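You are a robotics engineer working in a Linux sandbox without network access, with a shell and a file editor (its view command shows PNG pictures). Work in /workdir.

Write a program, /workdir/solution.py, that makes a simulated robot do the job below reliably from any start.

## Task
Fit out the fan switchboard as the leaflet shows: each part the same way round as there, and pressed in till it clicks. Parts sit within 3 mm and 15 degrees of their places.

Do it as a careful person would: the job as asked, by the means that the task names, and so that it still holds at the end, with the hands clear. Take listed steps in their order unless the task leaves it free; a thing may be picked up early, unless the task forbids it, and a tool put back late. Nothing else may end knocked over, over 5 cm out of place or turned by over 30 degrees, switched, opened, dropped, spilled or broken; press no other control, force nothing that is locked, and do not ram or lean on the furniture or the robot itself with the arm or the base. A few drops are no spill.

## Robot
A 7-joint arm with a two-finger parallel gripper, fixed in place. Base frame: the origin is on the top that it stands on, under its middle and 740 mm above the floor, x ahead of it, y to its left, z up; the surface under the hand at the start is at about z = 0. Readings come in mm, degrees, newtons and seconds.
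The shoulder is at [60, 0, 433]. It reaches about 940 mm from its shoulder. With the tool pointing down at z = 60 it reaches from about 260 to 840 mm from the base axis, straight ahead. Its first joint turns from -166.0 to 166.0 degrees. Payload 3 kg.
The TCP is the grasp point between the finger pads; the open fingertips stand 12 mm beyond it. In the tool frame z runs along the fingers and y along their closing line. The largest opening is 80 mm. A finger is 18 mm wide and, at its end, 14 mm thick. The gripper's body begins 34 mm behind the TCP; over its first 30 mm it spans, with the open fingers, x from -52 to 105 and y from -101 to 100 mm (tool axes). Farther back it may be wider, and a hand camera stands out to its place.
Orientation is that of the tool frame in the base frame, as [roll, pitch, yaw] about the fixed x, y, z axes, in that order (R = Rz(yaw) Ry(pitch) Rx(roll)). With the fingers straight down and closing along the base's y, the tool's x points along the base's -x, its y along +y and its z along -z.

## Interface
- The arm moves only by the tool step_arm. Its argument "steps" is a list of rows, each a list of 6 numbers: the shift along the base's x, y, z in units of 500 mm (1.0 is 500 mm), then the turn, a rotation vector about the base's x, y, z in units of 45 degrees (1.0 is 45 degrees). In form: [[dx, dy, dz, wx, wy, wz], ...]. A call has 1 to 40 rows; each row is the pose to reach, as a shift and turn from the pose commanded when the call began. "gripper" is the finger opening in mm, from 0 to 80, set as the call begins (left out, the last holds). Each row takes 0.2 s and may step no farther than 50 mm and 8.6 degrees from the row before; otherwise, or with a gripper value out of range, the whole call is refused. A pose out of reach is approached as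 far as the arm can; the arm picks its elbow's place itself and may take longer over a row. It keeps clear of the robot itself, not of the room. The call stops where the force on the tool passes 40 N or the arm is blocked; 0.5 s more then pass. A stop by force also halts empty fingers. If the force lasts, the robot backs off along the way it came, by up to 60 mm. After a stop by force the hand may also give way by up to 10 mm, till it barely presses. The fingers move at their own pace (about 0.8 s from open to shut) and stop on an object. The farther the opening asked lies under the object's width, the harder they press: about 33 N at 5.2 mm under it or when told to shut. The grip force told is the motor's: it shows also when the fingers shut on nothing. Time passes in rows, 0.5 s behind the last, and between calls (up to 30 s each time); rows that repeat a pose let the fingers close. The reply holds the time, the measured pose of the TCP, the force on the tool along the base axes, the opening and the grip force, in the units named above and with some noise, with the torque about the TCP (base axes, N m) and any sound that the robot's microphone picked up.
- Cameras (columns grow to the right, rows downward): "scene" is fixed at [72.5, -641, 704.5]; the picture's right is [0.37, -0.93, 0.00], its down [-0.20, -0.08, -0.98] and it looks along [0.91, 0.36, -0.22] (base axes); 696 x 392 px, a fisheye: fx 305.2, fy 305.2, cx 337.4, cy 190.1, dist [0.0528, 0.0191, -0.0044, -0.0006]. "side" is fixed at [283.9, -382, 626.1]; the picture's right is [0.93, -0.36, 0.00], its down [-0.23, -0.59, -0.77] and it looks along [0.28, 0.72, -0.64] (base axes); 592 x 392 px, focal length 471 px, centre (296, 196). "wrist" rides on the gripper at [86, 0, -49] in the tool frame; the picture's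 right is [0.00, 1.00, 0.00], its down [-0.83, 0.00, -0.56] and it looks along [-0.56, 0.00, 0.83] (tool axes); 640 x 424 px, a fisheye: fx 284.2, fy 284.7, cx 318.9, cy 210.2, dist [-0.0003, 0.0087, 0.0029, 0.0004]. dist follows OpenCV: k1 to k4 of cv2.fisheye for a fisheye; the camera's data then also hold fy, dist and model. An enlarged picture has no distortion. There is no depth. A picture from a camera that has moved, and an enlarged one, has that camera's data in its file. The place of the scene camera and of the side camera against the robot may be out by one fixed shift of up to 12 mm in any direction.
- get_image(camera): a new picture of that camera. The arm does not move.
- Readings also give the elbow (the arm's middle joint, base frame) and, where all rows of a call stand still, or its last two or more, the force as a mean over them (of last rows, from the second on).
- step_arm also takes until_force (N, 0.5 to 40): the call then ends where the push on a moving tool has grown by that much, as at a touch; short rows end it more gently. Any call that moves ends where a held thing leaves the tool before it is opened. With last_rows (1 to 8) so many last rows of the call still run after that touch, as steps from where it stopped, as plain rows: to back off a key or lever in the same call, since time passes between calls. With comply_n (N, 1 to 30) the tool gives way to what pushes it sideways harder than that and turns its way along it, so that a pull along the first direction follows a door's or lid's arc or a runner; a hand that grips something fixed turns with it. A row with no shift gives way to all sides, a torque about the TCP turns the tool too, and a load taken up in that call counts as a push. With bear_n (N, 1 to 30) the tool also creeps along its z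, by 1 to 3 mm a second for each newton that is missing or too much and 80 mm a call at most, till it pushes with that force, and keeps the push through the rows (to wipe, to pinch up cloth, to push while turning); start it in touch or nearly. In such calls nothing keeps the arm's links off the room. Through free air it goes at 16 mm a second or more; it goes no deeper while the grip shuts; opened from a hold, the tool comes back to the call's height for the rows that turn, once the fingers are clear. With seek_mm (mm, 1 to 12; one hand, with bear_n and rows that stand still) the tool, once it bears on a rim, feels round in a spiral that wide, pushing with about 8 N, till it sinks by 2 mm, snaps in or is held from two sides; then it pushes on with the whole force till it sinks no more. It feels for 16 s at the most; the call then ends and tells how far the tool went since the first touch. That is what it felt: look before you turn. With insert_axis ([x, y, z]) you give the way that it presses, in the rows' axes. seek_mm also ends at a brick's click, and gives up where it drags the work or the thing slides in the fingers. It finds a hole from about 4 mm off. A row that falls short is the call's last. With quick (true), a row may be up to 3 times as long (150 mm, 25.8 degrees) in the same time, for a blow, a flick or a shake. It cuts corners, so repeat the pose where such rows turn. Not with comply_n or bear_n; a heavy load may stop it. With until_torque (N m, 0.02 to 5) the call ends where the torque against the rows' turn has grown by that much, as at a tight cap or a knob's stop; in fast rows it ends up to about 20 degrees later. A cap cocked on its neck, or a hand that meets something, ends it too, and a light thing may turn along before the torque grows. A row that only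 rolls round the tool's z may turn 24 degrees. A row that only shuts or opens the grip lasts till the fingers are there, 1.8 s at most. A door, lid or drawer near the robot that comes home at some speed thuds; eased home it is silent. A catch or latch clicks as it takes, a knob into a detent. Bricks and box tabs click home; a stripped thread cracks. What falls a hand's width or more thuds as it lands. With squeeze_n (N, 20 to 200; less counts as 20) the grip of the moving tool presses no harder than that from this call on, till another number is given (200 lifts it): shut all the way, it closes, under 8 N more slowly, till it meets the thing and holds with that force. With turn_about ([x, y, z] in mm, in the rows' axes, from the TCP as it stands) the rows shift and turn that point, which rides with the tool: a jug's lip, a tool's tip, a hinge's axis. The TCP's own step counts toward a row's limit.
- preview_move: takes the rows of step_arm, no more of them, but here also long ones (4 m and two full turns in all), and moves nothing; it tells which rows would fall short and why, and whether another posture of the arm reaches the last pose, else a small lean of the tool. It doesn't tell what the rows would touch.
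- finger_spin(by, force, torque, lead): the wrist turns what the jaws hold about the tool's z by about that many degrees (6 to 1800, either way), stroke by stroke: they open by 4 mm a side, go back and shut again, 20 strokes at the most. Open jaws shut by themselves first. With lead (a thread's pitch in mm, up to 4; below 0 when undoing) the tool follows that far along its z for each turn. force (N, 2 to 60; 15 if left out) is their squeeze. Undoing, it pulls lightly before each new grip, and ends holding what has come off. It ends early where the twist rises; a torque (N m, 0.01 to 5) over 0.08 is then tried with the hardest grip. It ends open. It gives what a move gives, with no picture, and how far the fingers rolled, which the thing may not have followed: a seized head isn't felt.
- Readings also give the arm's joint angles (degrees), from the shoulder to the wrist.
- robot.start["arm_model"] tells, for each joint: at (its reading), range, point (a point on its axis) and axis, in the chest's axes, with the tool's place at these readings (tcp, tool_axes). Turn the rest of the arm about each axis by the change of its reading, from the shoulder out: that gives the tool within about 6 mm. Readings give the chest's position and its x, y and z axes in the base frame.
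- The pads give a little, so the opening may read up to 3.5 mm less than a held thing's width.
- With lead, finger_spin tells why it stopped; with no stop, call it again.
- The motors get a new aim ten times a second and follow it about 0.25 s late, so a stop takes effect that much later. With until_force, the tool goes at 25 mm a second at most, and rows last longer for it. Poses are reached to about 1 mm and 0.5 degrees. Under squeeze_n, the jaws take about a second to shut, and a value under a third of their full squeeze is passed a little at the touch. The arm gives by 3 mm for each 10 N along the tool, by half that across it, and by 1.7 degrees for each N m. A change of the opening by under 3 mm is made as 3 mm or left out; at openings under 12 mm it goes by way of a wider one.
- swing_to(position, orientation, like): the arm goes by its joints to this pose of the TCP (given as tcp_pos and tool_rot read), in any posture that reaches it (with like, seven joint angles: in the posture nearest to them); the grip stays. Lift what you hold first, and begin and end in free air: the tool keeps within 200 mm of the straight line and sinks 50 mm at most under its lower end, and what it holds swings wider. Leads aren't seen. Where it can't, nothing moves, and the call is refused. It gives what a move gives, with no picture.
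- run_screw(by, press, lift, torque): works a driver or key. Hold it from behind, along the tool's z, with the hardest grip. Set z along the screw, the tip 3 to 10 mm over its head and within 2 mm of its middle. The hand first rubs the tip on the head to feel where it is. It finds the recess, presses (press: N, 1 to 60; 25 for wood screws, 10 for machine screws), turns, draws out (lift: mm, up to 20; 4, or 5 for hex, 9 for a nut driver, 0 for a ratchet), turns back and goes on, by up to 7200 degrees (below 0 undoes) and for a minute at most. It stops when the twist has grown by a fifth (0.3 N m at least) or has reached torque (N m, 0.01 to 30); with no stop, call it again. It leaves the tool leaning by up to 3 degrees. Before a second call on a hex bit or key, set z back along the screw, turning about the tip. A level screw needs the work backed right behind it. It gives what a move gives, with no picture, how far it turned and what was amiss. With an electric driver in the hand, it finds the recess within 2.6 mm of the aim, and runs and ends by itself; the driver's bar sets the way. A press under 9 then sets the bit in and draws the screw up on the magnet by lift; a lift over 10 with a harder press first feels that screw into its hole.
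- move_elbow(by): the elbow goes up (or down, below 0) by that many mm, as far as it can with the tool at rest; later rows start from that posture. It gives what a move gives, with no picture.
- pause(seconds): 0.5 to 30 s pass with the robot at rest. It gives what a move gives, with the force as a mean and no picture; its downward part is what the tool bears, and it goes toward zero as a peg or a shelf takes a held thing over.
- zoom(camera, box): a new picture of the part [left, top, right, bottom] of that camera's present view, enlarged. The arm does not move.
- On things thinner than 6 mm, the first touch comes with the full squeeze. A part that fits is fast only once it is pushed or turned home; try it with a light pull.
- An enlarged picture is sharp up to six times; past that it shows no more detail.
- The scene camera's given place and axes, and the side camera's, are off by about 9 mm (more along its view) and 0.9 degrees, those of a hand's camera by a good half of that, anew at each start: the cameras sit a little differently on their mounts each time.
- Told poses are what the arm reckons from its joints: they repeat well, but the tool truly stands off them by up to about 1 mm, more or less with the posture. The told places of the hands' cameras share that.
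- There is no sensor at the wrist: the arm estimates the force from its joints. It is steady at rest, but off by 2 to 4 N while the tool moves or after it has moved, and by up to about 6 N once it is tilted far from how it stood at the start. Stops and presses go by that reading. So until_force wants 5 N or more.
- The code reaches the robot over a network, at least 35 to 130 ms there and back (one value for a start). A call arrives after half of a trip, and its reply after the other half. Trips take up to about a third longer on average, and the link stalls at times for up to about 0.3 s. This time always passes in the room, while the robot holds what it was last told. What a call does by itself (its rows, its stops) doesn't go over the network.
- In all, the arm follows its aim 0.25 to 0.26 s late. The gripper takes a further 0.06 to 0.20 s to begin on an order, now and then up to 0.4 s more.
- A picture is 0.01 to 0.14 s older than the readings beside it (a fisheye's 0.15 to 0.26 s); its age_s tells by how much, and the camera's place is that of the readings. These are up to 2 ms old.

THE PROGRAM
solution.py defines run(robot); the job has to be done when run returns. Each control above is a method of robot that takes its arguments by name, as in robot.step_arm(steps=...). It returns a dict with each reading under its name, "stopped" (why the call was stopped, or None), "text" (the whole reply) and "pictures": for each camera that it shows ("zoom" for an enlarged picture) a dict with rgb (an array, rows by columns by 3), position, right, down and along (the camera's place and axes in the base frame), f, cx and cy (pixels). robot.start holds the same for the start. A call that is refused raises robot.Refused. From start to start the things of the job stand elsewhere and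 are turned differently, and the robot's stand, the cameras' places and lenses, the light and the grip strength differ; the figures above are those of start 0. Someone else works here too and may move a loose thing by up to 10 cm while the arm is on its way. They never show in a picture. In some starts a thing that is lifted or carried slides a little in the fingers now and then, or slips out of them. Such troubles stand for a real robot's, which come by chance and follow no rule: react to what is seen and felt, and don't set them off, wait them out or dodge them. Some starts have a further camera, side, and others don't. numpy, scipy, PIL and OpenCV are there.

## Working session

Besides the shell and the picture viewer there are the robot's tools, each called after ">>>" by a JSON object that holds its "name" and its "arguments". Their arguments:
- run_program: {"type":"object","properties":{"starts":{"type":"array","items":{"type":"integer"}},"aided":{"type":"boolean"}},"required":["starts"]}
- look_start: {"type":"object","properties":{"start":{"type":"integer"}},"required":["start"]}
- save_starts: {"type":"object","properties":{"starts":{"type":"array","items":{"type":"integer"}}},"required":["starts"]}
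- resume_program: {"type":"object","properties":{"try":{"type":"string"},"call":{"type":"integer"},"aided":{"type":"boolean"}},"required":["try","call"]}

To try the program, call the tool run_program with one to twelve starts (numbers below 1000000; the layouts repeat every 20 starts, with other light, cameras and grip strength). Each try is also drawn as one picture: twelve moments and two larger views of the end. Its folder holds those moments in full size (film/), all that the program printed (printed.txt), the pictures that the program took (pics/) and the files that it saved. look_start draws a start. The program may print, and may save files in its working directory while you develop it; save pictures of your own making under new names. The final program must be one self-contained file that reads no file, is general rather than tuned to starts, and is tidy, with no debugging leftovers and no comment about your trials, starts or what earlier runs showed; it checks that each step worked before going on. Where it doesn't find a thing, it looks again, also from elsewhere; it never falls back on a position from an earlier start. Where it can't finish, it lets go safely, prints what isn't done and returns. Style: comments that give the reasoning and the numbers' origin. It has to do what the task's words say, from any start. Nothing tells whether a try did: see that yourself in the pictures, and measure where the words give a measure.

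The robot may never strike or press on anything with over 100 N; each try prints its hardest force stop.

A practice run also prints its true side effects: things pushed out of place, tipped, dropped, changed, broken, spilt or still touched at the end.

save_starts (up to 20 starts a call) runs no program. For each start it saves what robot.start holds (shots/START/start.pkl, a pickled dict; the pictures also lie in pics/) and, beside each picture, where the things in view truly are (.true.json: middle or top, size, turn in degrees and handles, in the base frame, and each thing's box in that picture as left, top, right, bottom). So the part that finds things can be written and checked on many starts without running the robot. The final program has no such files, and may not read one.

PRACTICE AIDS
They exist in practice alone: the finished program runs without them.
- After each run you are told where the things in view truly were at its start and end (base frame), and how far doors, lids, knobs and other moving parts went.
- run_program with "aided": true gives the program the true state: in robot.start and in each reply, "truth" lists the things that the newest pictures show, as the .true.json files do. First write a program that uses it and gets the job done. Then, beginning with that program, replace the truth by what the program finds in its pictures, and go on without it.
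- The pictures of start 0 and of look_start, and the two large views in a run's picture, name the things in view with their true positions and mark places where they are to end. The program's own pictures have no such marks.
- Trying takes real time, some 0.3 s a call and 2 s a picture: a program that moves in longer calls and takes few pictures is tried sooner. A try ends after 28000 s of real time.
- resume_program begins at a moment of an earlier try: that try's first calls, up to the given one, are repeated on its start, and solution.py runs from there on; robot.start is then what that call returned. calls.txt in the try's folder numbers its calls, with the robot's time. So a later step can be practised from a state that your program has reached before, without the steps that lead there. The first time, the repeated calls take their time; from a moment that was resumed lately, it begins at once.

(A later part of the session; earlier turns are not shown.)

```bash
cd /workdir && cat src/s3_vision.py
```

```text
# ---------------------------------------------------------------- seeing

def camera_pose(picture):
    return frame(picture['position'], np.c_[picture['right'], picture['down'], picture['along']])


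def pixels(lens, local):
    """Where points, given in the camera's axes, show in a picture made with this lens."""
    x, y, z = np.moveaxis(local, -1, 0)
    if lens.get('model') == 'fisheye':
        off_axis = np.hypot(x, y) + 1e-9
        angle = np.arctan2(off_axis, z)
        scale = angle * np.polyval([*lens['dist'][::-1], 1], angle ** 2) / off_axis
    else:
        scale = 1 / np.maximum(z, 1e-3)
    return np.stack([lens['cx'] - 0.5 + lens['f'] * scale * x,
                     lens['cy'] - 0.5 + lens.get('fy', lens['f']) * scale * y], -1)


def shade_of(rgb):
    """Log brightness and the log ratios red : green and blue : green. Against the table's
    own shade these hardly change with exposure, light and colour cast."""
    red, green, blue = np.moveaxis(rgb + 8, -1, 0)
    level = (red + green + blue) / 3
    # The camera squeezes its highlights together, which would make white pass for grey.
    return np.log(np.stack([level + 2 * (level - 230).clip(0), red / green, blue / green], -1))


# Shades relative to the table's, from pictures under many lights. For each colour: the ranges
# of brightness, red and blue on faces that look up, then on steep faces.
SHADES = {
    'table': [((-0.7, 0.5), (-0.04, 0.04), (-0.04, 0.03))] * 2,
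    'dark': [((-0.85, -0.05), (0.16, 0.27), (0.04, 0.15)), ((-1.7, -0.8), (0.06, 0.19), (-0.04, 0.09))],
    'white': [((0.6, 1.1), (0.17, 0.26), (0.05, 0.12)), ((-0.3, 0.7), (0.15, 0.24), (-0.02, 0.08))],
    'grey': [((0.05, 0.45), (0.18, 0.24), (0.1, 0.16)), ((-0.55, 0.15), (0.12, 0.21), (0.06, 0.14))],
    'ivory': [((0.35, 1.0), (0.24, 0.3), (-0.1, -0.03)), ((-0.4, 0.55), (0.17, 0.27), (-0.17, -0.06))],
    'pocket': [((-1.1, 0.5), (0.22, 0.31), (-0.13, -0.02))] * 2,
    'metal': [((-0.3, 1.0), (0.11, 0.29), (-0.14, 0.15))] * 2,
    'red': [((-0.35, 0.4), (0.7, 1.5), (-0.07, 0.1)), ((-1.1, 0.1), (0.7, 1.55), (-0.13, 0.04))],
    'green': [((-0.25, 0.35), (-0.42, -0.15), (-0.33, -0.14)), ((-1.2, -0.3), (-0.52, -0.2), (-0.36, -0.2))],
    'brass': [((-0.1, 0.9), (0.2, 0.38), (-0.46, -0.18)), ((-0.9, -0.1), (0.03, 0.25), (-0.55, -0.33))],
    'blue': [((-0.1, 0.5), (-0.25, 0.1), (0.28, 0.62)), ((-1.1, -0.3), (-0.33, -0.12), (0.3, 0.57))],
    'wood': [((-0.9, 0.0), (0.38, 0.6), (-0.15, 0.0)), ((-1.2, -0.2), (0.3, 0.6), (-0.3, 0.0))],
}
SHADE_SLACK = np.array([0.15, 0.03, 0.03])


def misfit(shades, colour, steep=False):
    """How far shades lie outside a colour's range: 0 inside it, 1 at three times the slack or more."""
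    low, high = np.array(SHADES[colour][int(steep)]).T
    excess = np.maximum(low - shades, shades - high).clip(0) / SHADE_SLACK
    return np.minimum(dot(excess, excess) / 9, 1)


class View:
    """A picture of the wrist camera, and where that camera stood."""

    def __init__(self, picture, tool, opening, mount):
        self.picture, self.tool = picture, tool
        self.rgb = cv2.GaussianBlur(picture['rgb'].astype(np.float32), (0, 0), 1.0)
        self.hand = [(solid, tool) for solid in hand_solids(opening)[:3]]
        self.correct(mount)
        # The table's shade is that of the commonest grey-green in the picture.
        shades = shade_of(self.rgb[::4, ::4]).reshape(-1, 3)
        self.table = np.array([4.6, -0.19, -0.12])
        for window in (0.12, 0.06, 0.04):
            alike = (abs(shades - self.table)[:, 1:] < window).all(1) & (shades[:, 0] > 3.6)
            if alike.any():
                self.table = np.median(shades[alike], 0)

    def correct(self, mount):
        """`mount` is the pose, in the tool's frame, by which the camera sits off its told place."""
        self.pose = self.tool @ mount @ inverse(self.tool) @ camera_pose(self.picture)
        self.eye = self.pose[:3, 3]

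    def pixels(self, points):
        return pixels(self.picture, (points - self.eye) @ self.pose[:3, :3])

    def pixel_size(self, point):
        return norm(point - self.eye) / self.picture['f']

    def colours(self, points):
        """The colours seen at a two-dimensional array of points."""
        return cv2.remap(self.rgb, self.pixels(points).astype(np.float32), None, cv2.INTER_CUBIC,
                         borderMode=cv2.BORDER_REPLICATE).clip(0, 255)

    def shades(self, points):
        return shade_of(self.colours(points)) - self.table

    def sees(self, points, blockers=(), margin=1.0):
        """Which points lie in the picture, hidden neither by the hand nor by a (solid, pose) blocker."""
        flat = points.reshape(-1, 3)
        where = self.pixels(flat)
        seen = ((where > 3) & (where < np.array(self.rgb.shape[1::-1]) - 4)).all(1)
        for solid, T in [*self.hand, *blockers]:
            back = inverse(T)
            seen[seen] = ~solid.hides(apply(back, flat[seen]), apply(back, self.eye), margin)
        return seen.reshape(points.shape[:-1])

    def outline(self, solids, T, blockers):
        size = max(np.ptp(solid.corners, axis=0).max() for solid in solids)
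        points, across = outline(solids, apply(inverse(T), self.eye), min(size / 30, 5))
        points, across = apply(T, points), across @ T[:3, :3].T
        seen = self.sees(points, blockers)
        return points[seen], across[seen]

    def contrast(self, points, across, reach):
        """The colour gradient, per pixel and relative to the brightness, along a line across each point."""
        pixel = self.pixel_size(points.mean(0))
        count = int(reach / (0.6 * pixel)) + 2
        offsets = np.arange(-count, count + 1) * 0.6 * pixel
        along = np.cross(across, unit(points - self.eye)) * 2 * pixel
        line = points[:, None] + across[:, None] * offsets[:, None]
        colour = sum(self.colours(line + side * along[:, None]) for side in (-1, 0, 1)) / 3
        gradient = norm(colour[:, 2:] - colour[:, :-2]) / 1.2
        level = ndimage.uniform_filter1d(colour.mean(2), 13, axis=1, mode='nearest')[:, 1:-1]
        return offsets[1:-1], gradient / (level + 25)


FAINT_EDGE = 0.02  # grain stays under this gradient


def nearest_edges(view, points, across, reach):
    """How far across each point the nearest strong edge lies; NaN where there is none."""
    offsets, contrast = view.contrast(points, across, reach)
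    before, here, after = contrast[:, :-2], contrast[:, 1:-1], contrast[:, 2:]
    peaks = (here >= before) & (here > after) & (here > FAINT_EDGE)
    rating = peaks * np.sqrt(here) * np.exp(-1.5 * (offsets[1:-1] / reach) ** 2)
    best = np.arange(len(points)), rating.argmax(1)
    between = (after - before)[best] / (2 * np.maximum((2 * here - before - after)[best], 1e-9))
    return np.where(peaks[best], offsets[1:-1][best[1]] + between * (offsets[1] - offsets[0]), np.nan)


def fit_edges(view, solids, T, spread, pivot=None, blockers=()):
    """Move a model till its edges lie on the picture's. Gives the pose and the share of edges found.

    `spread` tells how far off T may be: three shifts along the pivot frame's axes and three turns
    about them. The three loosest are searched on a grid, since an edge is easily mistaken for a
    parallel one; least squares then settle all six.
    """
    pivot = pose(apply(T, solids[0].corners.mean(0))) if pivot is None else pivot
    spread, change = np.array(spread, float), np.zeros(6)
    fine = max(0.35, 1.2 * view.pixel_size(pivot[:3, 3]))

    def model():
        moved = pivot @ pose(change[:3], change[3:]) @ inverse(pivot) @ T
        points, across = view.outline(solids, moved, blockers)
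        lever = np.radians(np.cross(points - pivot[:3, 3], across))
        return moved, points, across, np.c_[across @ pivot[:3, :3], lever @ pivot[:3, :3]]

    for stage, extent in [('search', 1), ('search', 0.25), ('settle', 4), ('settle', 2.5), ('settle', 2)]:
        _, points, across, effect = model()
        if len(points) < 12:
            return T, 0.0
        if stage == 'search':
            sway = spread * extent * abs(effect).max(0)
            trials = np.zeros((15 ** 3, 6))
            loosest = np.argsort(-sway)[:3]
            trials[:, loosest] = np.mgrid[-1:1:15j, -1:1:15j, -1:1:15j].reshape(3, -1).T * (spread * extent)[loosest]
            shifts = trials @ effect.T
            offsets, contrast = view.contrast(points, across, abs(shifts).max() + fine)
            step = offsets[1] - offsets[0]
            strength = ndimage.maximum_filter1d(contrast / (contrast + 3 * FAINT_EDGE),
                                                1 + 2 * int(sway.max() / 14 / step + 0.5), axis=1)
            scores = strength[np.arange(len(points)), np.rint((shifts - offsets[0]) / step).astype(int)].mean(1)
            far = (change + trials) / np.maximum(spread, 1e-6)
            change = change + trials[np.argmax(scores - 0.02 * dot(far, far))]
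        else:
            found = nearest_edges(view, points, across, extent * fine)
            effect, found = effect[np.isfinite(found)], found[np.isfinite(found)]
            # Points on one edge err together, so all of them count as 30 independent ones.
            prior, step = np.diag(4 / np.maximum(spread, 1e-3) ** 2), np.zeros(6)
            for _ in range(6):
                weight = 30 / len(points) * (2 / fine) ** 2 / (1 + ((found - effect @ step) / (extent * fine / 4)) ** 2)
                step = np.linalg.solve(effect.T * weight @ effect + prior, effect.T * weight @ found - prior @ change)
            change = change + step
    moved, points, across, _ = model()
    if len(points) < 12:
        return T, 0.0
    return moved, np.mean(abs(nearest_edges(view, points, across, 2 * fine)) < fine)


def level_grid(centre, count, cell):
    """A square of points in a level plane; rows run along y and columns along x."""
    steps = (np.arange(count) - count // 2) * cell
    return centre + steps[None, :, None] * X + steps[:, None, None] * Y


def paint(solids, T, eye, grid, cell):
    """The model as the eye sees it against a level grid: a mask for each (colour, steep)."""
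    local_eye = apply(inverse(T), eye)
    canvas, labels = np.zeros(grid.shape[:2], np.uint8), {}
    # The solids are stacked along the part's z, so the farthest along z is painted first.
    for solid in sorted(solids, key=lambda s: -abs(local_eye[2] - np.clip(local_eye[2], *s.span))):
        for plane, face in zip(solid.planes, solid.faces):
            if plane[:3] @ local_eye + plane[3] > 0:
                rays = apply(T, face) - eye
                spots = eye + rays * ((grid[0, 0, 2] - eye[2]) / np.minimum(rays[:, 2], -1e-3))[:, None]
                label = labels.setdefault((solid.colour, T[2, :3] @ plane[:3] < 0.6), len(labels) + 1)
                corners = ((spots - grid[0, 0])[:, :2] / cell * 16).clip(-1e5, 1e5).astype(np.int32)
                cv2.fillConvexPoly(canvas, corners, label, cv2.LINE_8, 4)
    return {key: canvas == label for key, label in labels.items()}


class Patch:
    """The picture's shades on a level grid, for sliding painted models over them."""

    def __init__(self, view, centre, cell, blockers=(), backdrop=('table',), count=128):
        self.view, self.cell, self.grid = view, cell, level_grid(centre, count, cell)
        self.shades, self.seen = view.shades(self.grid), view.sees(self.grid, blockers)
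        # Shadows and pools of light change the brightness from place to place.
        table = self.seen & (misfit(self.shades, 'table') < 0.1)
        if table.mean() > 0.1:
            self.shades = self.shades - np.median(self.shades[table], 0)
        # A cell speaks for a model where it has the model's colour, and against it where it has
        # another one, most of all the backdrop's.
        self.backdrop = np.min([misfit(self.shades, colour) for colour in backdrop], 0).clip(0, 0.65)
        self.spectra = {}
        shifts = fft.fftfreq(count, 1 / count) * cell
        self.shifts = shifts[None, :, None] * X + shifts[:, None, None] * Y
        self.distances = norm(self.shifts)

    def expect(self, solids, T):
        """Count a known thing as backdrop, wherever it shows in its own colours."""
        for key, mask in paint(solids, T, self.view.eye, self.grid, self.cell).items():
            mask = ndimage.binary_dilation(mask, iterations=2)
            self.backdrop[mask] = np.minimum(self.backdrop[mask], misfit(self.shades[mask], *key))

    def shows(self, colour, reach):
        """Whether a fingernail's area of this colour lies within reach of the middle."""
        alike = np.minimum(misfit(self.shades, colour), misfit(self.shades, colour, True)) < self.backdrop - 0.3
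        return (alike & self.seen & (fft.fftshift(self.distances) < reach)).sum() * self.cell ** 2 > 60

    def spectrum(self, key):
        if key not in self.spectra:
            gain = (self.backdrop - misfit(self.shades, *key)) / 0.65 * self.seen
            self.spectra[key] = fft.rfft2(gain.astype(np.float32))
        return self.spectra[key]

    def backdrop_shares(self, solids, T):
        """How much of the model's place shows only the backdrop, and how much of a ring round it does.

        Round the model, what blockers hide counts as backdrop and what lies outside the picture does not.
        """
        inside = np.any([*paint(solids, T, self.view.eye, self.grid, self.cell).values()], 0)
        gap = ndimage.distance_transform_edt(~inside) * self.cell
        bare = self.backdrop < 0.4
        return bare[inside].mean(), ((bare | ~self.seen) & self.view.sees(self.grid))[(gap > 2) & (gap < 8)].mean()

    def slide(self, solids, T, reach):
        """Shift a model to its best place: the area that speaks for it, that area's share, the pose."""
        masks = paint(solids, T, self.view.eye, self.grid, self.cell)
        scores = fft.irfft2(sum(self.spectrum(key) * fft.rfft2(mask.astype(np.float32)).conj()
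                                for key, mask in masks.items()))
        best = np.unravel_index(np.argmax(np.where(self.distances <= reach, scores, -np.inf)), scores.shape)
        area = sum(mask.sum() for mask in masks.values())
        return scores[best] * self.cell ** 2, scores[best] / max(area, 1), pose(self.shifts[best]) @ T


# Weights on log red, green and blue that make a mark of each colour stand out from its ground by about 1.
MARK_WEIGHTS = {'red': (1, -1, 0), 'dark': (-0.3, -0.3, -0.3), 'white': (1, 0, 0)}


def read_marks(view, kind, T):
    """Of the poses that share this outline, the one that the part's marks show; None if they do not tell."""
    if not kind.marks:
        return T
    if unit(view.eye - T[:3, 3]) @ T[:3, 2] < 0.2:
        return None
    spots = np.vstack([(mark.corners + 2 * mark.corners.mean(0)) / 3 for mark in kind.marks])
    twins = np.array([T @ pose(turn=turn * Z) for turn in kind.turns])
    points = apply(twins, spots)
    seen = view.sees(points)
    if seen.mean(1).min() < 0.5:
        return None
    strength = np.log(view.colours(points) + 8) @ MARK_WEIGHTS[kind.marks[0].colour]
    strength = (strength * seen).sum(1) / seen.sum(1)
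    best = strength.argmax()
    rivals = abs(wrap(np.array(kind.turns) - kind.turns[best])) > 30
    if strength[best] - strength[rivals].max() < 0.3:
        return None
    if kind.round:
        # A pointer's own edges tell its way better than its place on the face does.
        pointer, _ = fit_edges(view, kind.marks, twins[best], (0.5, 0.5, 1, 0, 0, 15), twins[best])
        return frame(T[:3, 3], pointer[:3, :3])
    return twins[best]


def settle(view, kind, T, blockers):
    """Fit a resting part's edges. It may lean a little more or less than its model, on a cleat for one."""
    spin = 0 if kind.round and abs(T[2, 2]) > 0.9 else 10
    return fit_edges(view, kind.solids, T, (4, 4, 0.7, 1, 1, spin), pose(apply(T, kind.middle)), blockers)


def locate(view, kinds, spot, reach, blockers=(), expected=None):
    """The part, of one of these kinds, that rests within reach of the spot: its kind and pose, or None.

    Every way of lying is painted at every heading and slid over the colours; the best few are then
    judged by their edges as well.
    """
    area = Patch(view, spot + 12 * Z, 1.25, blockers, ('table',) if spot[2] < 20 else ('table', 'wood'))
    guesses = []
    for kind in kinds:
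        if area.shows(kind.solids[:2][-1].colour, reach + kind.radius):
            for down in kind.downs:
                span = 360 if abs(down[2]) < 0.999 else 1 if kind.round else 180
                slid = (area.slide(kind.solids, kind.resting(down, spot, yaw), reach) for yaw in range(0, span, 15))
                guesses.append((*max(slid, key=lambda guess: guess[0]), kind))
    guesses.sort(key=lambda guess: -guess[0])
    best, best_rating = None, 0
    for score, share, T, kind in guesses[:4]:
        if share > 0.3 and score > 0.7 * guesses[0][0]:
            # A switch's rocker slopes, so its edges differ from its twin's.
            twins = [T @ pose(turn=turn * Z) for turn in (HALF_TURNS if kind is SWITCH else [0])]
            T, support = max((settle(view, kind, twin, blockers) for twin in twins), key=lambda fit: fit[1])
            score, share, _ = area.slide(kind.solids, T, 0)
            # Parts seldom lie on their face, and in shade white passes for grey.
            rating = score * support * (0.8 if T[2, 2] < -0.5 else 1) * (1.25 if kind is expected else 1)
            # A part stands free; what runs on past the outline belongs to something larger.
            free = area.backdrop_shares(kind.solids, T)[1] > 0.55
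            if free and share > 0.45 and support > 0.55 and rating > best_rating:
                best, best_rating = (kind, T), rating
    return best


def leanings(kind):
    """Poses about the part's middle, some 25 degrees apart, that cover every way in which it may lean."""
    rises = np.linspace(1, -1, 64)
    axes = heading(np.arange(64) * 137.5) * np.sqrt(1 - rises ** 2)[:, None] + rises[:, None] * Z  # a sunflower spiral
    return [pose(turn=tipping(Z, axis)) @ pose(turn=spin * Z) @ pose(-kind.middle)
            for axis in axes for spin in range(0, kind.turns[1], 30)]


def locate_fallen(view, kind, spot, reach, blockers, scenery):
    """The pose of a part that may lean any way, on a rim, in a hole or on other parts; None if it is not seen.

    Its middle is sought at about the spot's height. `scenery` lists the known things round it, as (solids, pose).
    """
    # The first round only finds the place, since a part looks turned when seen from another angle.
    for reach in (reach, 15):
        area = Patch(view, spot, (reach + 50) / 64, blockers, ('table', 'wood'))
        for solids, T in scenery:
            area.expect(solids, T)
        if not any(area.shows(solid.colour, reach + kind.radius) for solid in kind.solids[:2]):
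            return None
        guesses = sorted((area.slide(kind.solids, pose(spot) @ T, reach) for T in leanings(kind)),
                         key=lambda guess: -guess[0])
        spot = apply(guesses[0][2], kind.middle)
    # The best guesses climb to their best colour match and are then judged by their edges as well.
    fits = []
    for guess in guesses[:12]:
        for step in (12, 6, 3):
            middle = apply(guess[2], kind.middle)
            turned = [pose(middle, step * axis) @ pose(-middle) @ guess[2] for axis in (X, -X, Y, -Y, Z, -Z)]
            guess = max([guess] + [area.slide(kind.solids, T, 5) for T in turned], key=lambda guess: guess[0])
        T = guess[2]
        for spread in ((1.5, 1.5, 20, 12, 12, 12), (3, 3, 20, 4, 4, 4)):
            middle = apply(T, kind.middle)
            sight = pose(middle, tipping(Z, unit(view.eye - middle)))
            T, support = fit_edges(view, kind.solids, T, spread, sight, blockers)
        score, share, _ = area.slide(kind.solids, T, 0)
        fits.append((score * support ** 2, share, support, T))
    _, share, support, T = max(fits, key=lambda fit: fit[0])
    return T if share > 0.25 and support > 0.6 else None


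def board_guesses(view):
    """Rough poses of brown boxes of the board's size in a wide picture, the likeliest first."""
    grid = level_grid(BOARD_TOP * Z, 250, 8)
    brown = (misfit(view.shades(grid), 'wood') < 0.5) & view.sees(grid) & (norm(grid) < 900)
    density = cv2.blur(brown.astype(np.float32), (21, 21))
    guesses = []
    while density.max() > 0.3 and len(guesses) < 4:
        spot = grid[np.unravel_index(density.argmax(), density.shape)]
        density[norm(grid - spot) < 180] = 0
        area = Patch(view, spot, 4)
        guesses.append(max((area.slide([BOX], pose(spot - BOARD_TOP * Z, yaw * Z), 100) for yaw in range(0, 180, 5)),
                           key=lambda guess: guess[0]))
    return [T for _, share, T in sorted(guesses, key=lambda guess: -guess[0]) if share > 0.25]


def fit_board(view, guess):
    """The board's pose from a rough one that may be half a turn off; the holes tell which way round."""
    fits = []
    for turn in HALF_TURNS:
        T, _ = fit_edges(view, BOARD_LINES, guess @ pose(turn=turn * Z), (25, 25, 1, 0.2, 0.2, 8))
        fits.append(fit_edges(view, BOARD_LINES, T, (8, 8, 20, 1, 1, 1)))
    return max(fits, key=lambda fit: fit[1])


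def calibrate(views, board, mount):
    """The camera's mounting error and the board's pose that make all views of the board agree.

    The told mount is off by some 5 mm and half a degree, more than a hole's lead-in forgives.
    The board's size and height are known and views from different sides show the rest.
    """
    for _ in range(2):
        effects, gaps = [], []
        for view in views:
            view.correct(mount)
            seen_at, support = fit_edges(view, BOARD_LINES, board, (14, 14, 16, 1, 1, 1))
            seen_at, support = fit_edges(view, BOARD_LINES, seen_at, (3, 3, 4, 1, 1, 1))
            if support < 0.5:
                continue
            points, across = view.outline(BOARD_LINES, seen_at, ())
            axes, lever = view.tool[:3, :3], np.radians(np.cross(points - view.tool[:3, 3], across))
            board_turn = np.radians(np.cross(points - board[:3, 3], across))[:, 2]
            weight = np.sqrt(10 / len(points)) / 0.3
            effects.append(np.c_[-across @ axes, -lever @ axes, across[:, :2], board_turn] * weight)
            gaps.append(dot(points - apply(board @ inverse(seen_at), points), across) * weight)
        if not gaps:
            raise Setback('the board could not be measured')
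        prior = np.diag([1 / 6] * 3 + [1 / 0.5] * 3 + [1e-3] * 3)
        so_far = np.r_[mount[:3, 3], turn_of(mount), 0, 0, 0]
        step = np.linalg.lstsq(np.vstack([*effects, prior]), np.concatenate([*gaps, -prior @ so_far]), rcond=None)[0]
        mount = pose(step[:3], step[3:6]) @ mount
        board = pose((*step[6:8], 0)) @ board @ pose(turn=step[8] * Z)
    return board, mount


def find_leaflet(view, board):
    """The leaflet's pose, from its pale rim against the table behind the board; None if not seen."""
    half, slope = LEAFLET_WIDTH / 2, LEAFLET_SLOPE
    front, side = np.linspace(-half + 8, half - 8, 24), np.linspace(8, 50, 6)
    paper = np.array([(x, 3, 3 * slope) for x in front]
                     + [(s * (half - 5), y, y * slope) for s in (-1, 1) for y in side])
    table = np.array([(x, -6, 0) for x in front] + [(s * (half + 8), y, 0) for s in (-1, 1) for y in side - 12])
    trials = np.array([board @ pose((x, y, 0), yaw * Z)
                       for x in range(-160, 161, 8) for y in range(140, 270, 3) for yaw in range(-12, 13, 2)])
    on_paper = view.shades(apply(trials, paper))
    pale = np.minimum(misfit(on_paper, 'table'), (on_paper[..., 0] / 0.25).clip(0, 1))
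    scores = pale.mean(1) - misfit(view.shades(apply(trials, table)), 'table').mean(1)
    if scores.max() < 0.5:
        return None
    best = trials[scores > scores.max() - 0.03]
    return frame(best[:, :3, 3].mean(0), Rotation.from_matrix(best[:, :3, :3]).mean().as_matrix())
```

```bash
cd /workdir && cat src/s4_arm.py
```

```text
# ---------------------------------------------------------------- the arm
# Link lengths and joint ranges are those of robot.start["arm_model"], the ranges less 2 degrees.

SHOULDER = np.array([60.0, 0, 433])
UPPER_ARM, FOREARM, ELBOW_JOG, WRIST_JOG, HAND_LENGTH = 316, 384, 82.5, 88, 207
JOINT_RANGES = np.array([(-164, 164), (-99, 99), (-164, 164), (6, 174), (-164, 164), (-33, 179), (-209, 119)])
STRAIGHT_DOWN = pose(turn=180 * Y)
GIVE = 0.3  # mm for each newton along the tool
TOUCH = 8   # the force reading is off by up to 6 N, so only this much is surely a touch


def polar(tool):
    """A tool pose as the arm sees it: bearing, reach, height, lean (two numbers) and roll.

    Roll is 0 with the camera toward the robot and runs with the last joint, so it is cut where
    that joint's range has its gap. Blending these numbers never winds the wrist into its stop.
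    """
    offset = tool[:3, 3] - SHOULDER
    axes = pose(turn=-bearing(offset) * Z) @ tool
    lean = tipping(-Z, axes[:3, 2])
    x = (pose(turn=-lean) @ axes)[:3, 0]
    roll = wrap(np.degrees(np.arctan2(x[1], -x[0])) + 45) - 45
    return np.array([bearing(offset), norm(offset[:2]), tool[2, 3], lean[0], lean[1], roll])


def from_polar(numbers):
    around, reach, height, lean_x, lean_y, roll = numbers
    return (pose((*SHOULDER[:2], 0), around * Z) @ pose((reach, 0, height), (lean_x, lean_y, 0))
            @ STRAIGHT_DOWN @ pose(turn=roll * Z))


def swung(v, axis, angle):
    cos, sin = np.cos(angle)[..., None], np.sin(angle)[..., None]
    return v * cos + np.cross(axis, v) * sin + axis * dot(axis, v)[..., None] * (1 - cos)


def angle_about(a, b, axis):
    return np.arctan2(dot(np.cross(a, b), axis), dot(a, b))


def postures(tools):
    """For each tool pose: the easiest joint angles, their strain (inf: out of reach) and points from wrist to elbow.

    With the last joint set, the other six follow in closed form. Strain grows as the elbow leaves
    the upright plane, the forearm twists or a joint nears its stop; the robot's own choice of
    posture follows the unstrained ones.
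    """
    rolls = np.array([polar(tool)[5] for tool in tools])
    q7 = np.radians(rolls[:, None] + np.repeat(np.arange(-90, 91, 2.5), 2))
    branch = np.resize([1, -1], q7.shape[1])
    x, y, z, tcp = (tools[:, None, :3, k] for k in range(4))
    jog = y * np.sin(q7)[..., None] - x * np.cos(q7)[..., None]
    wrist = tcp - HAND_LENGTH * z - WRIST_JOG * jog
    span, line = norm(wrist - SHOULDER), unit(wrist - SHOULDER)
    upper, fore = np.hypot(UPPER_ARM, ELBOW_JOG), np.hypot(FOREARM, ELBOW_JOG)
    upper_skew, fore_skew = np.arctan2(ELBOW_JOG, UPPER_ARM), np.arctan2(ELBOW_JOG, FOREARM)
    with np.errstate(invalid='ignore', divide='ignore'):
        q4 = np.arccos((span ** 2 - upper ** 2 - fore ** 2) / (2 * upper * fore)) + upper_skew + fore_skew
        splay = np.arccos((span ** 2 + fore ** 2 - upper ** 2) / (2 * span * fore)) + fore_skew
        ahead, aside = dot(z, line), dot(jog, line)
        q6 = np.arctan2(aside, ahead) + branch * np.arccos(np.cos(splay) / np.hypot(ahead, aside))
        q6 = (q6 + np.pi / 2) % (2 * np.pi) - np.pi / 2
        fore_axis = z * np.cos(q6)[..., None] + jog * np.sin(q6)[..., None]
        elbow_axis = unit(np.cross(line, fore_axis))
        upper_axis = swung(fore_axis, elbow_axis, -q4)
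        sign = np.sign(dot(np.cross(Z, upper_axis), elbow_axis))
        q1 = np.arctan2(sign * upper_axis[..., 1], sign * upper_axis[..., 0])
        q2 = sign * np.arccos(upper_axis[..., 2].clip(-1, 1))
        q3 = angle_about(heading(np.degrees(q1) + 90), elbow_axis, upper_axis)
        q5 = angle_about(elbow_axis, np.cross(jog, z), fore_axis)
        joints = np.degrees(np.stack([q1, q2, q3, q4, q5, q6, q7], -1))
        margin = np.minimum(joints - JOINT_RANGES[:, 0], JOINT_RANGES[:, 1] - joints)
        strain = (joints[..., 2] / 40) ** 2 + (joints[..., 4] / 70) ** 2 + ((15 - margin).clip(0) ** 2).sum(-1) / 100
        strain = np.where((margin.min(-1) > 0) & (strain < 6), strain, np.inf)
    best = np.arange(len(tools)), strain.argmin(1)
    wrist, jog, fore_axis = wrist[best], jog[best], np.nan_to_num(fore_axis[best])
    bulge = 60 * np.cross(jog, z[:, 0])  # the forearm holds the wrist from one side
    flange = wrist + WRIST_JOG * jog
    # While the hand rolls, the robot may swing the wrist round it by up to 60 degrees from this posture.
    links = ([flange + swung(wrist + bulge - flange, z[:, 0], np.radians(swing)) for swing in range(-60, 61, 30)]
             + [flange, wrist + bulge - 120 * fore_axis]
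             + [wrist - way * fore_axis for way in (0, 90, 180, 270, FOREARM)])
    return joints[best], strain[best], np.stack(links, 1)


def between(start, goal, step, turn=7.0):
    """Poses on the straight way to the goal, at most `step` mm and `turn` degrees apart."""
    shift, rotation = difference(start, goal)
    count = int(max(norm(shift) / step, norm(rotation) / turn)) + 1
    return [frame(start[:3, 3] + shift * s, pose(turn=rotation * s)[:3, :3] @ start[:3, :3])
            for s in np.arange(1, count + 1) / count]


class Arm:
    """The robot's controls, in terms of poses."""

    def __init__(self, robot):
        self.robot, self.reading = robot, robot.start
        self.lens = robot.start['pictures']['wrist']
        self.camera = inverse(self.tool) @ camera_pose(self.lens)
        self.mount = np.eye(4)
        self.clicked = False  # set when the microphone hears a part snap home

    @property
    def tool(self):
        axes = Rotation.from_euler('xyz', self.reading['tool_rot'], degrees=True).as_matrix()
        return frame(self.reading['tcp_pos'], axes)

    @property
    def opening(self):
        return self.reading['width']

    def rows(self, poses):
        tool, rows, last = self.tool, [], np.zeros(3)
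        for T in poses:
            shift, turn = difference(tool, T)
            # Past half a turn the rotation vector must grow on rather than flip.
            last = min(turn, turn - 360 * unit(turn), key=lambda option: norm(option - last))
            rows.append(np.r_[shift / 500, last / 45].round(6).tolist())
        return rows

    def call(self, control, **arguments):
        try:
            return getattr(self.robot, control)(**arguments)
        except self.robot.Refused as refusal:
            raise Setback(f'{control} was refused: {refusal}') from refusal

    def step(self, poses, **options):
        self.reading = self.call('step_arm', steps=self.rows(poses), **options)
        self.clicked |= 'snap' in self.reading['text']
        return self.reading['stopped']

    def wait(self, rows=2, **options):
        return self.step([self.tool] * rows, **options)

    def move(self, waypoints, step=35, **options):
        """Go through the waypoints and come to rest, so that a picture may follow."""
        poses = [self.tool]
        for waypoint in waypoints:
            poses += between(poses[-1], waypoint, step)
        poses = poses[1:] + poses[-1:]
        while poses:
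            # A call takes 40 rows, and its rotation vectors must stay well under half a turn.
            count = 1 + len(list(itertools.takewhile(lambda T: norm(difference(self.tool, T)[1]) < 110, poses[:39])))
            stopped = self.step(poses[:count], **options)
            if stopped:
                raise (Slip if 'left the tool' in stopped else Setback)('the arm ' + stopped.split(';')[0])
            poses = poses[count:]
        shift, turn = difference(self.tool, waypoints[-1])
        if norm(shift) > 15 or norm(turn) > 4:
            raise Setback('the arm fell short of its goal')

    def feel(self, goal):
        """Creep straight to the goal, but stop at a touch and ease off. Gives the way that was left."""
        if not self.step([*between(self.tool, goal, 5), goal], until_force=TOUCH):
            return 0.0
        left = norm(difference(self.tool, goal)[0])
        self.ease()
        return left

    def ease(self):
        """Rise by as much as the arm has given way, so that it no longer presses down."""
        self.step([raised(self.tool, GIVE * max(0, self.reading['wrist_force'][2]))] * 2)

    def unwind(self):
        """As the wrist rolls, the elbow drifts aside; swing it back to the posture that the plans assume."""
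        drift = abs(postures(self.tool[None])[0][0] - self.reading['joint angles']).max()
        if not drift > 20:
            return
        # By the arm's model the tool sags by up to drift^2 / 85 mm on the way.
        above = raised(self.tool, min(drift ** 2 / 85, 60))
        joints, strain, _ = postures(above[None])
        if strain[0] < 1.5:
            self.step(between(self.tool, above, 35))
            with contextlib.suppress(self.robot.Refused):
                self.reading = self.robot.swing_to(
                    position=self.reading['tcp_pos'], orientation=self.reading['tool_rot'], like=joints[0].tolist())

    def follow(self, route, goal, then, **options):
        """Follow a route and sink to the goal, leg by leg, while the robot expects to get there and on to `then`."""
        legs = np.array_split(route, 1 + int(abs(polar(route[-1]) - polar(route[0]))[[0, 3, 4, 5]].sum() / 150))
        for leg in legs:
            if not self.reaches([*leg, goal, *then] if leg is legs[-1] else leg):
                return False
            # The repeated pose lets the lagging arm reach the corner instead of cutting it.
            self.move([leg[0], *leg], **options)
            self.unwind()
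        self.move([goal])
        return True

    def reaches(self, waypoints):
        """Whether the robot itself expects to follow these waypoints from where it stands."""
        spaced = waypoints[::-1][::len(waypoints) // 40 + 1][::-1]
        try:
            return 'fall short' not in self.robot.preview_move(steps=self.rows(spaced))['text']
        except self.robot.Refused:
            return False

    def look(self, spot=None, radius=None):
        """The wrist camera's whole picture, or an enlarged one of what lies within `radius` of the spot."""
        if spot is None:
            picture = self.call('get_image', camera='wrist')['pictures']['wrist']
        else:
            local = apply(inverse(self.tool @ self.mount @ self.camera), spot)
            size = np.array(self.lens['rgb'].shape[1::-1])
            half = int(np.clip(self.lens['f'] * radius / norm(local), 40, 190))
            middle = pixels(self.lens, local).clip(half, size - half).astype(int)
            box = [*(middle - half).tolist(), *(middle + half).tolist()]
            picture = self.call('zoom', camera='wrist', box=box)['pictures']['zoom']
        # The camera's told place stands a millimetre or two off the tool's; all is measured from the tool.
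        return View({**picture, 'position': apply(self.tool, self.camera[:3, 3])}, self.tool, self.opening, self.mount)
```

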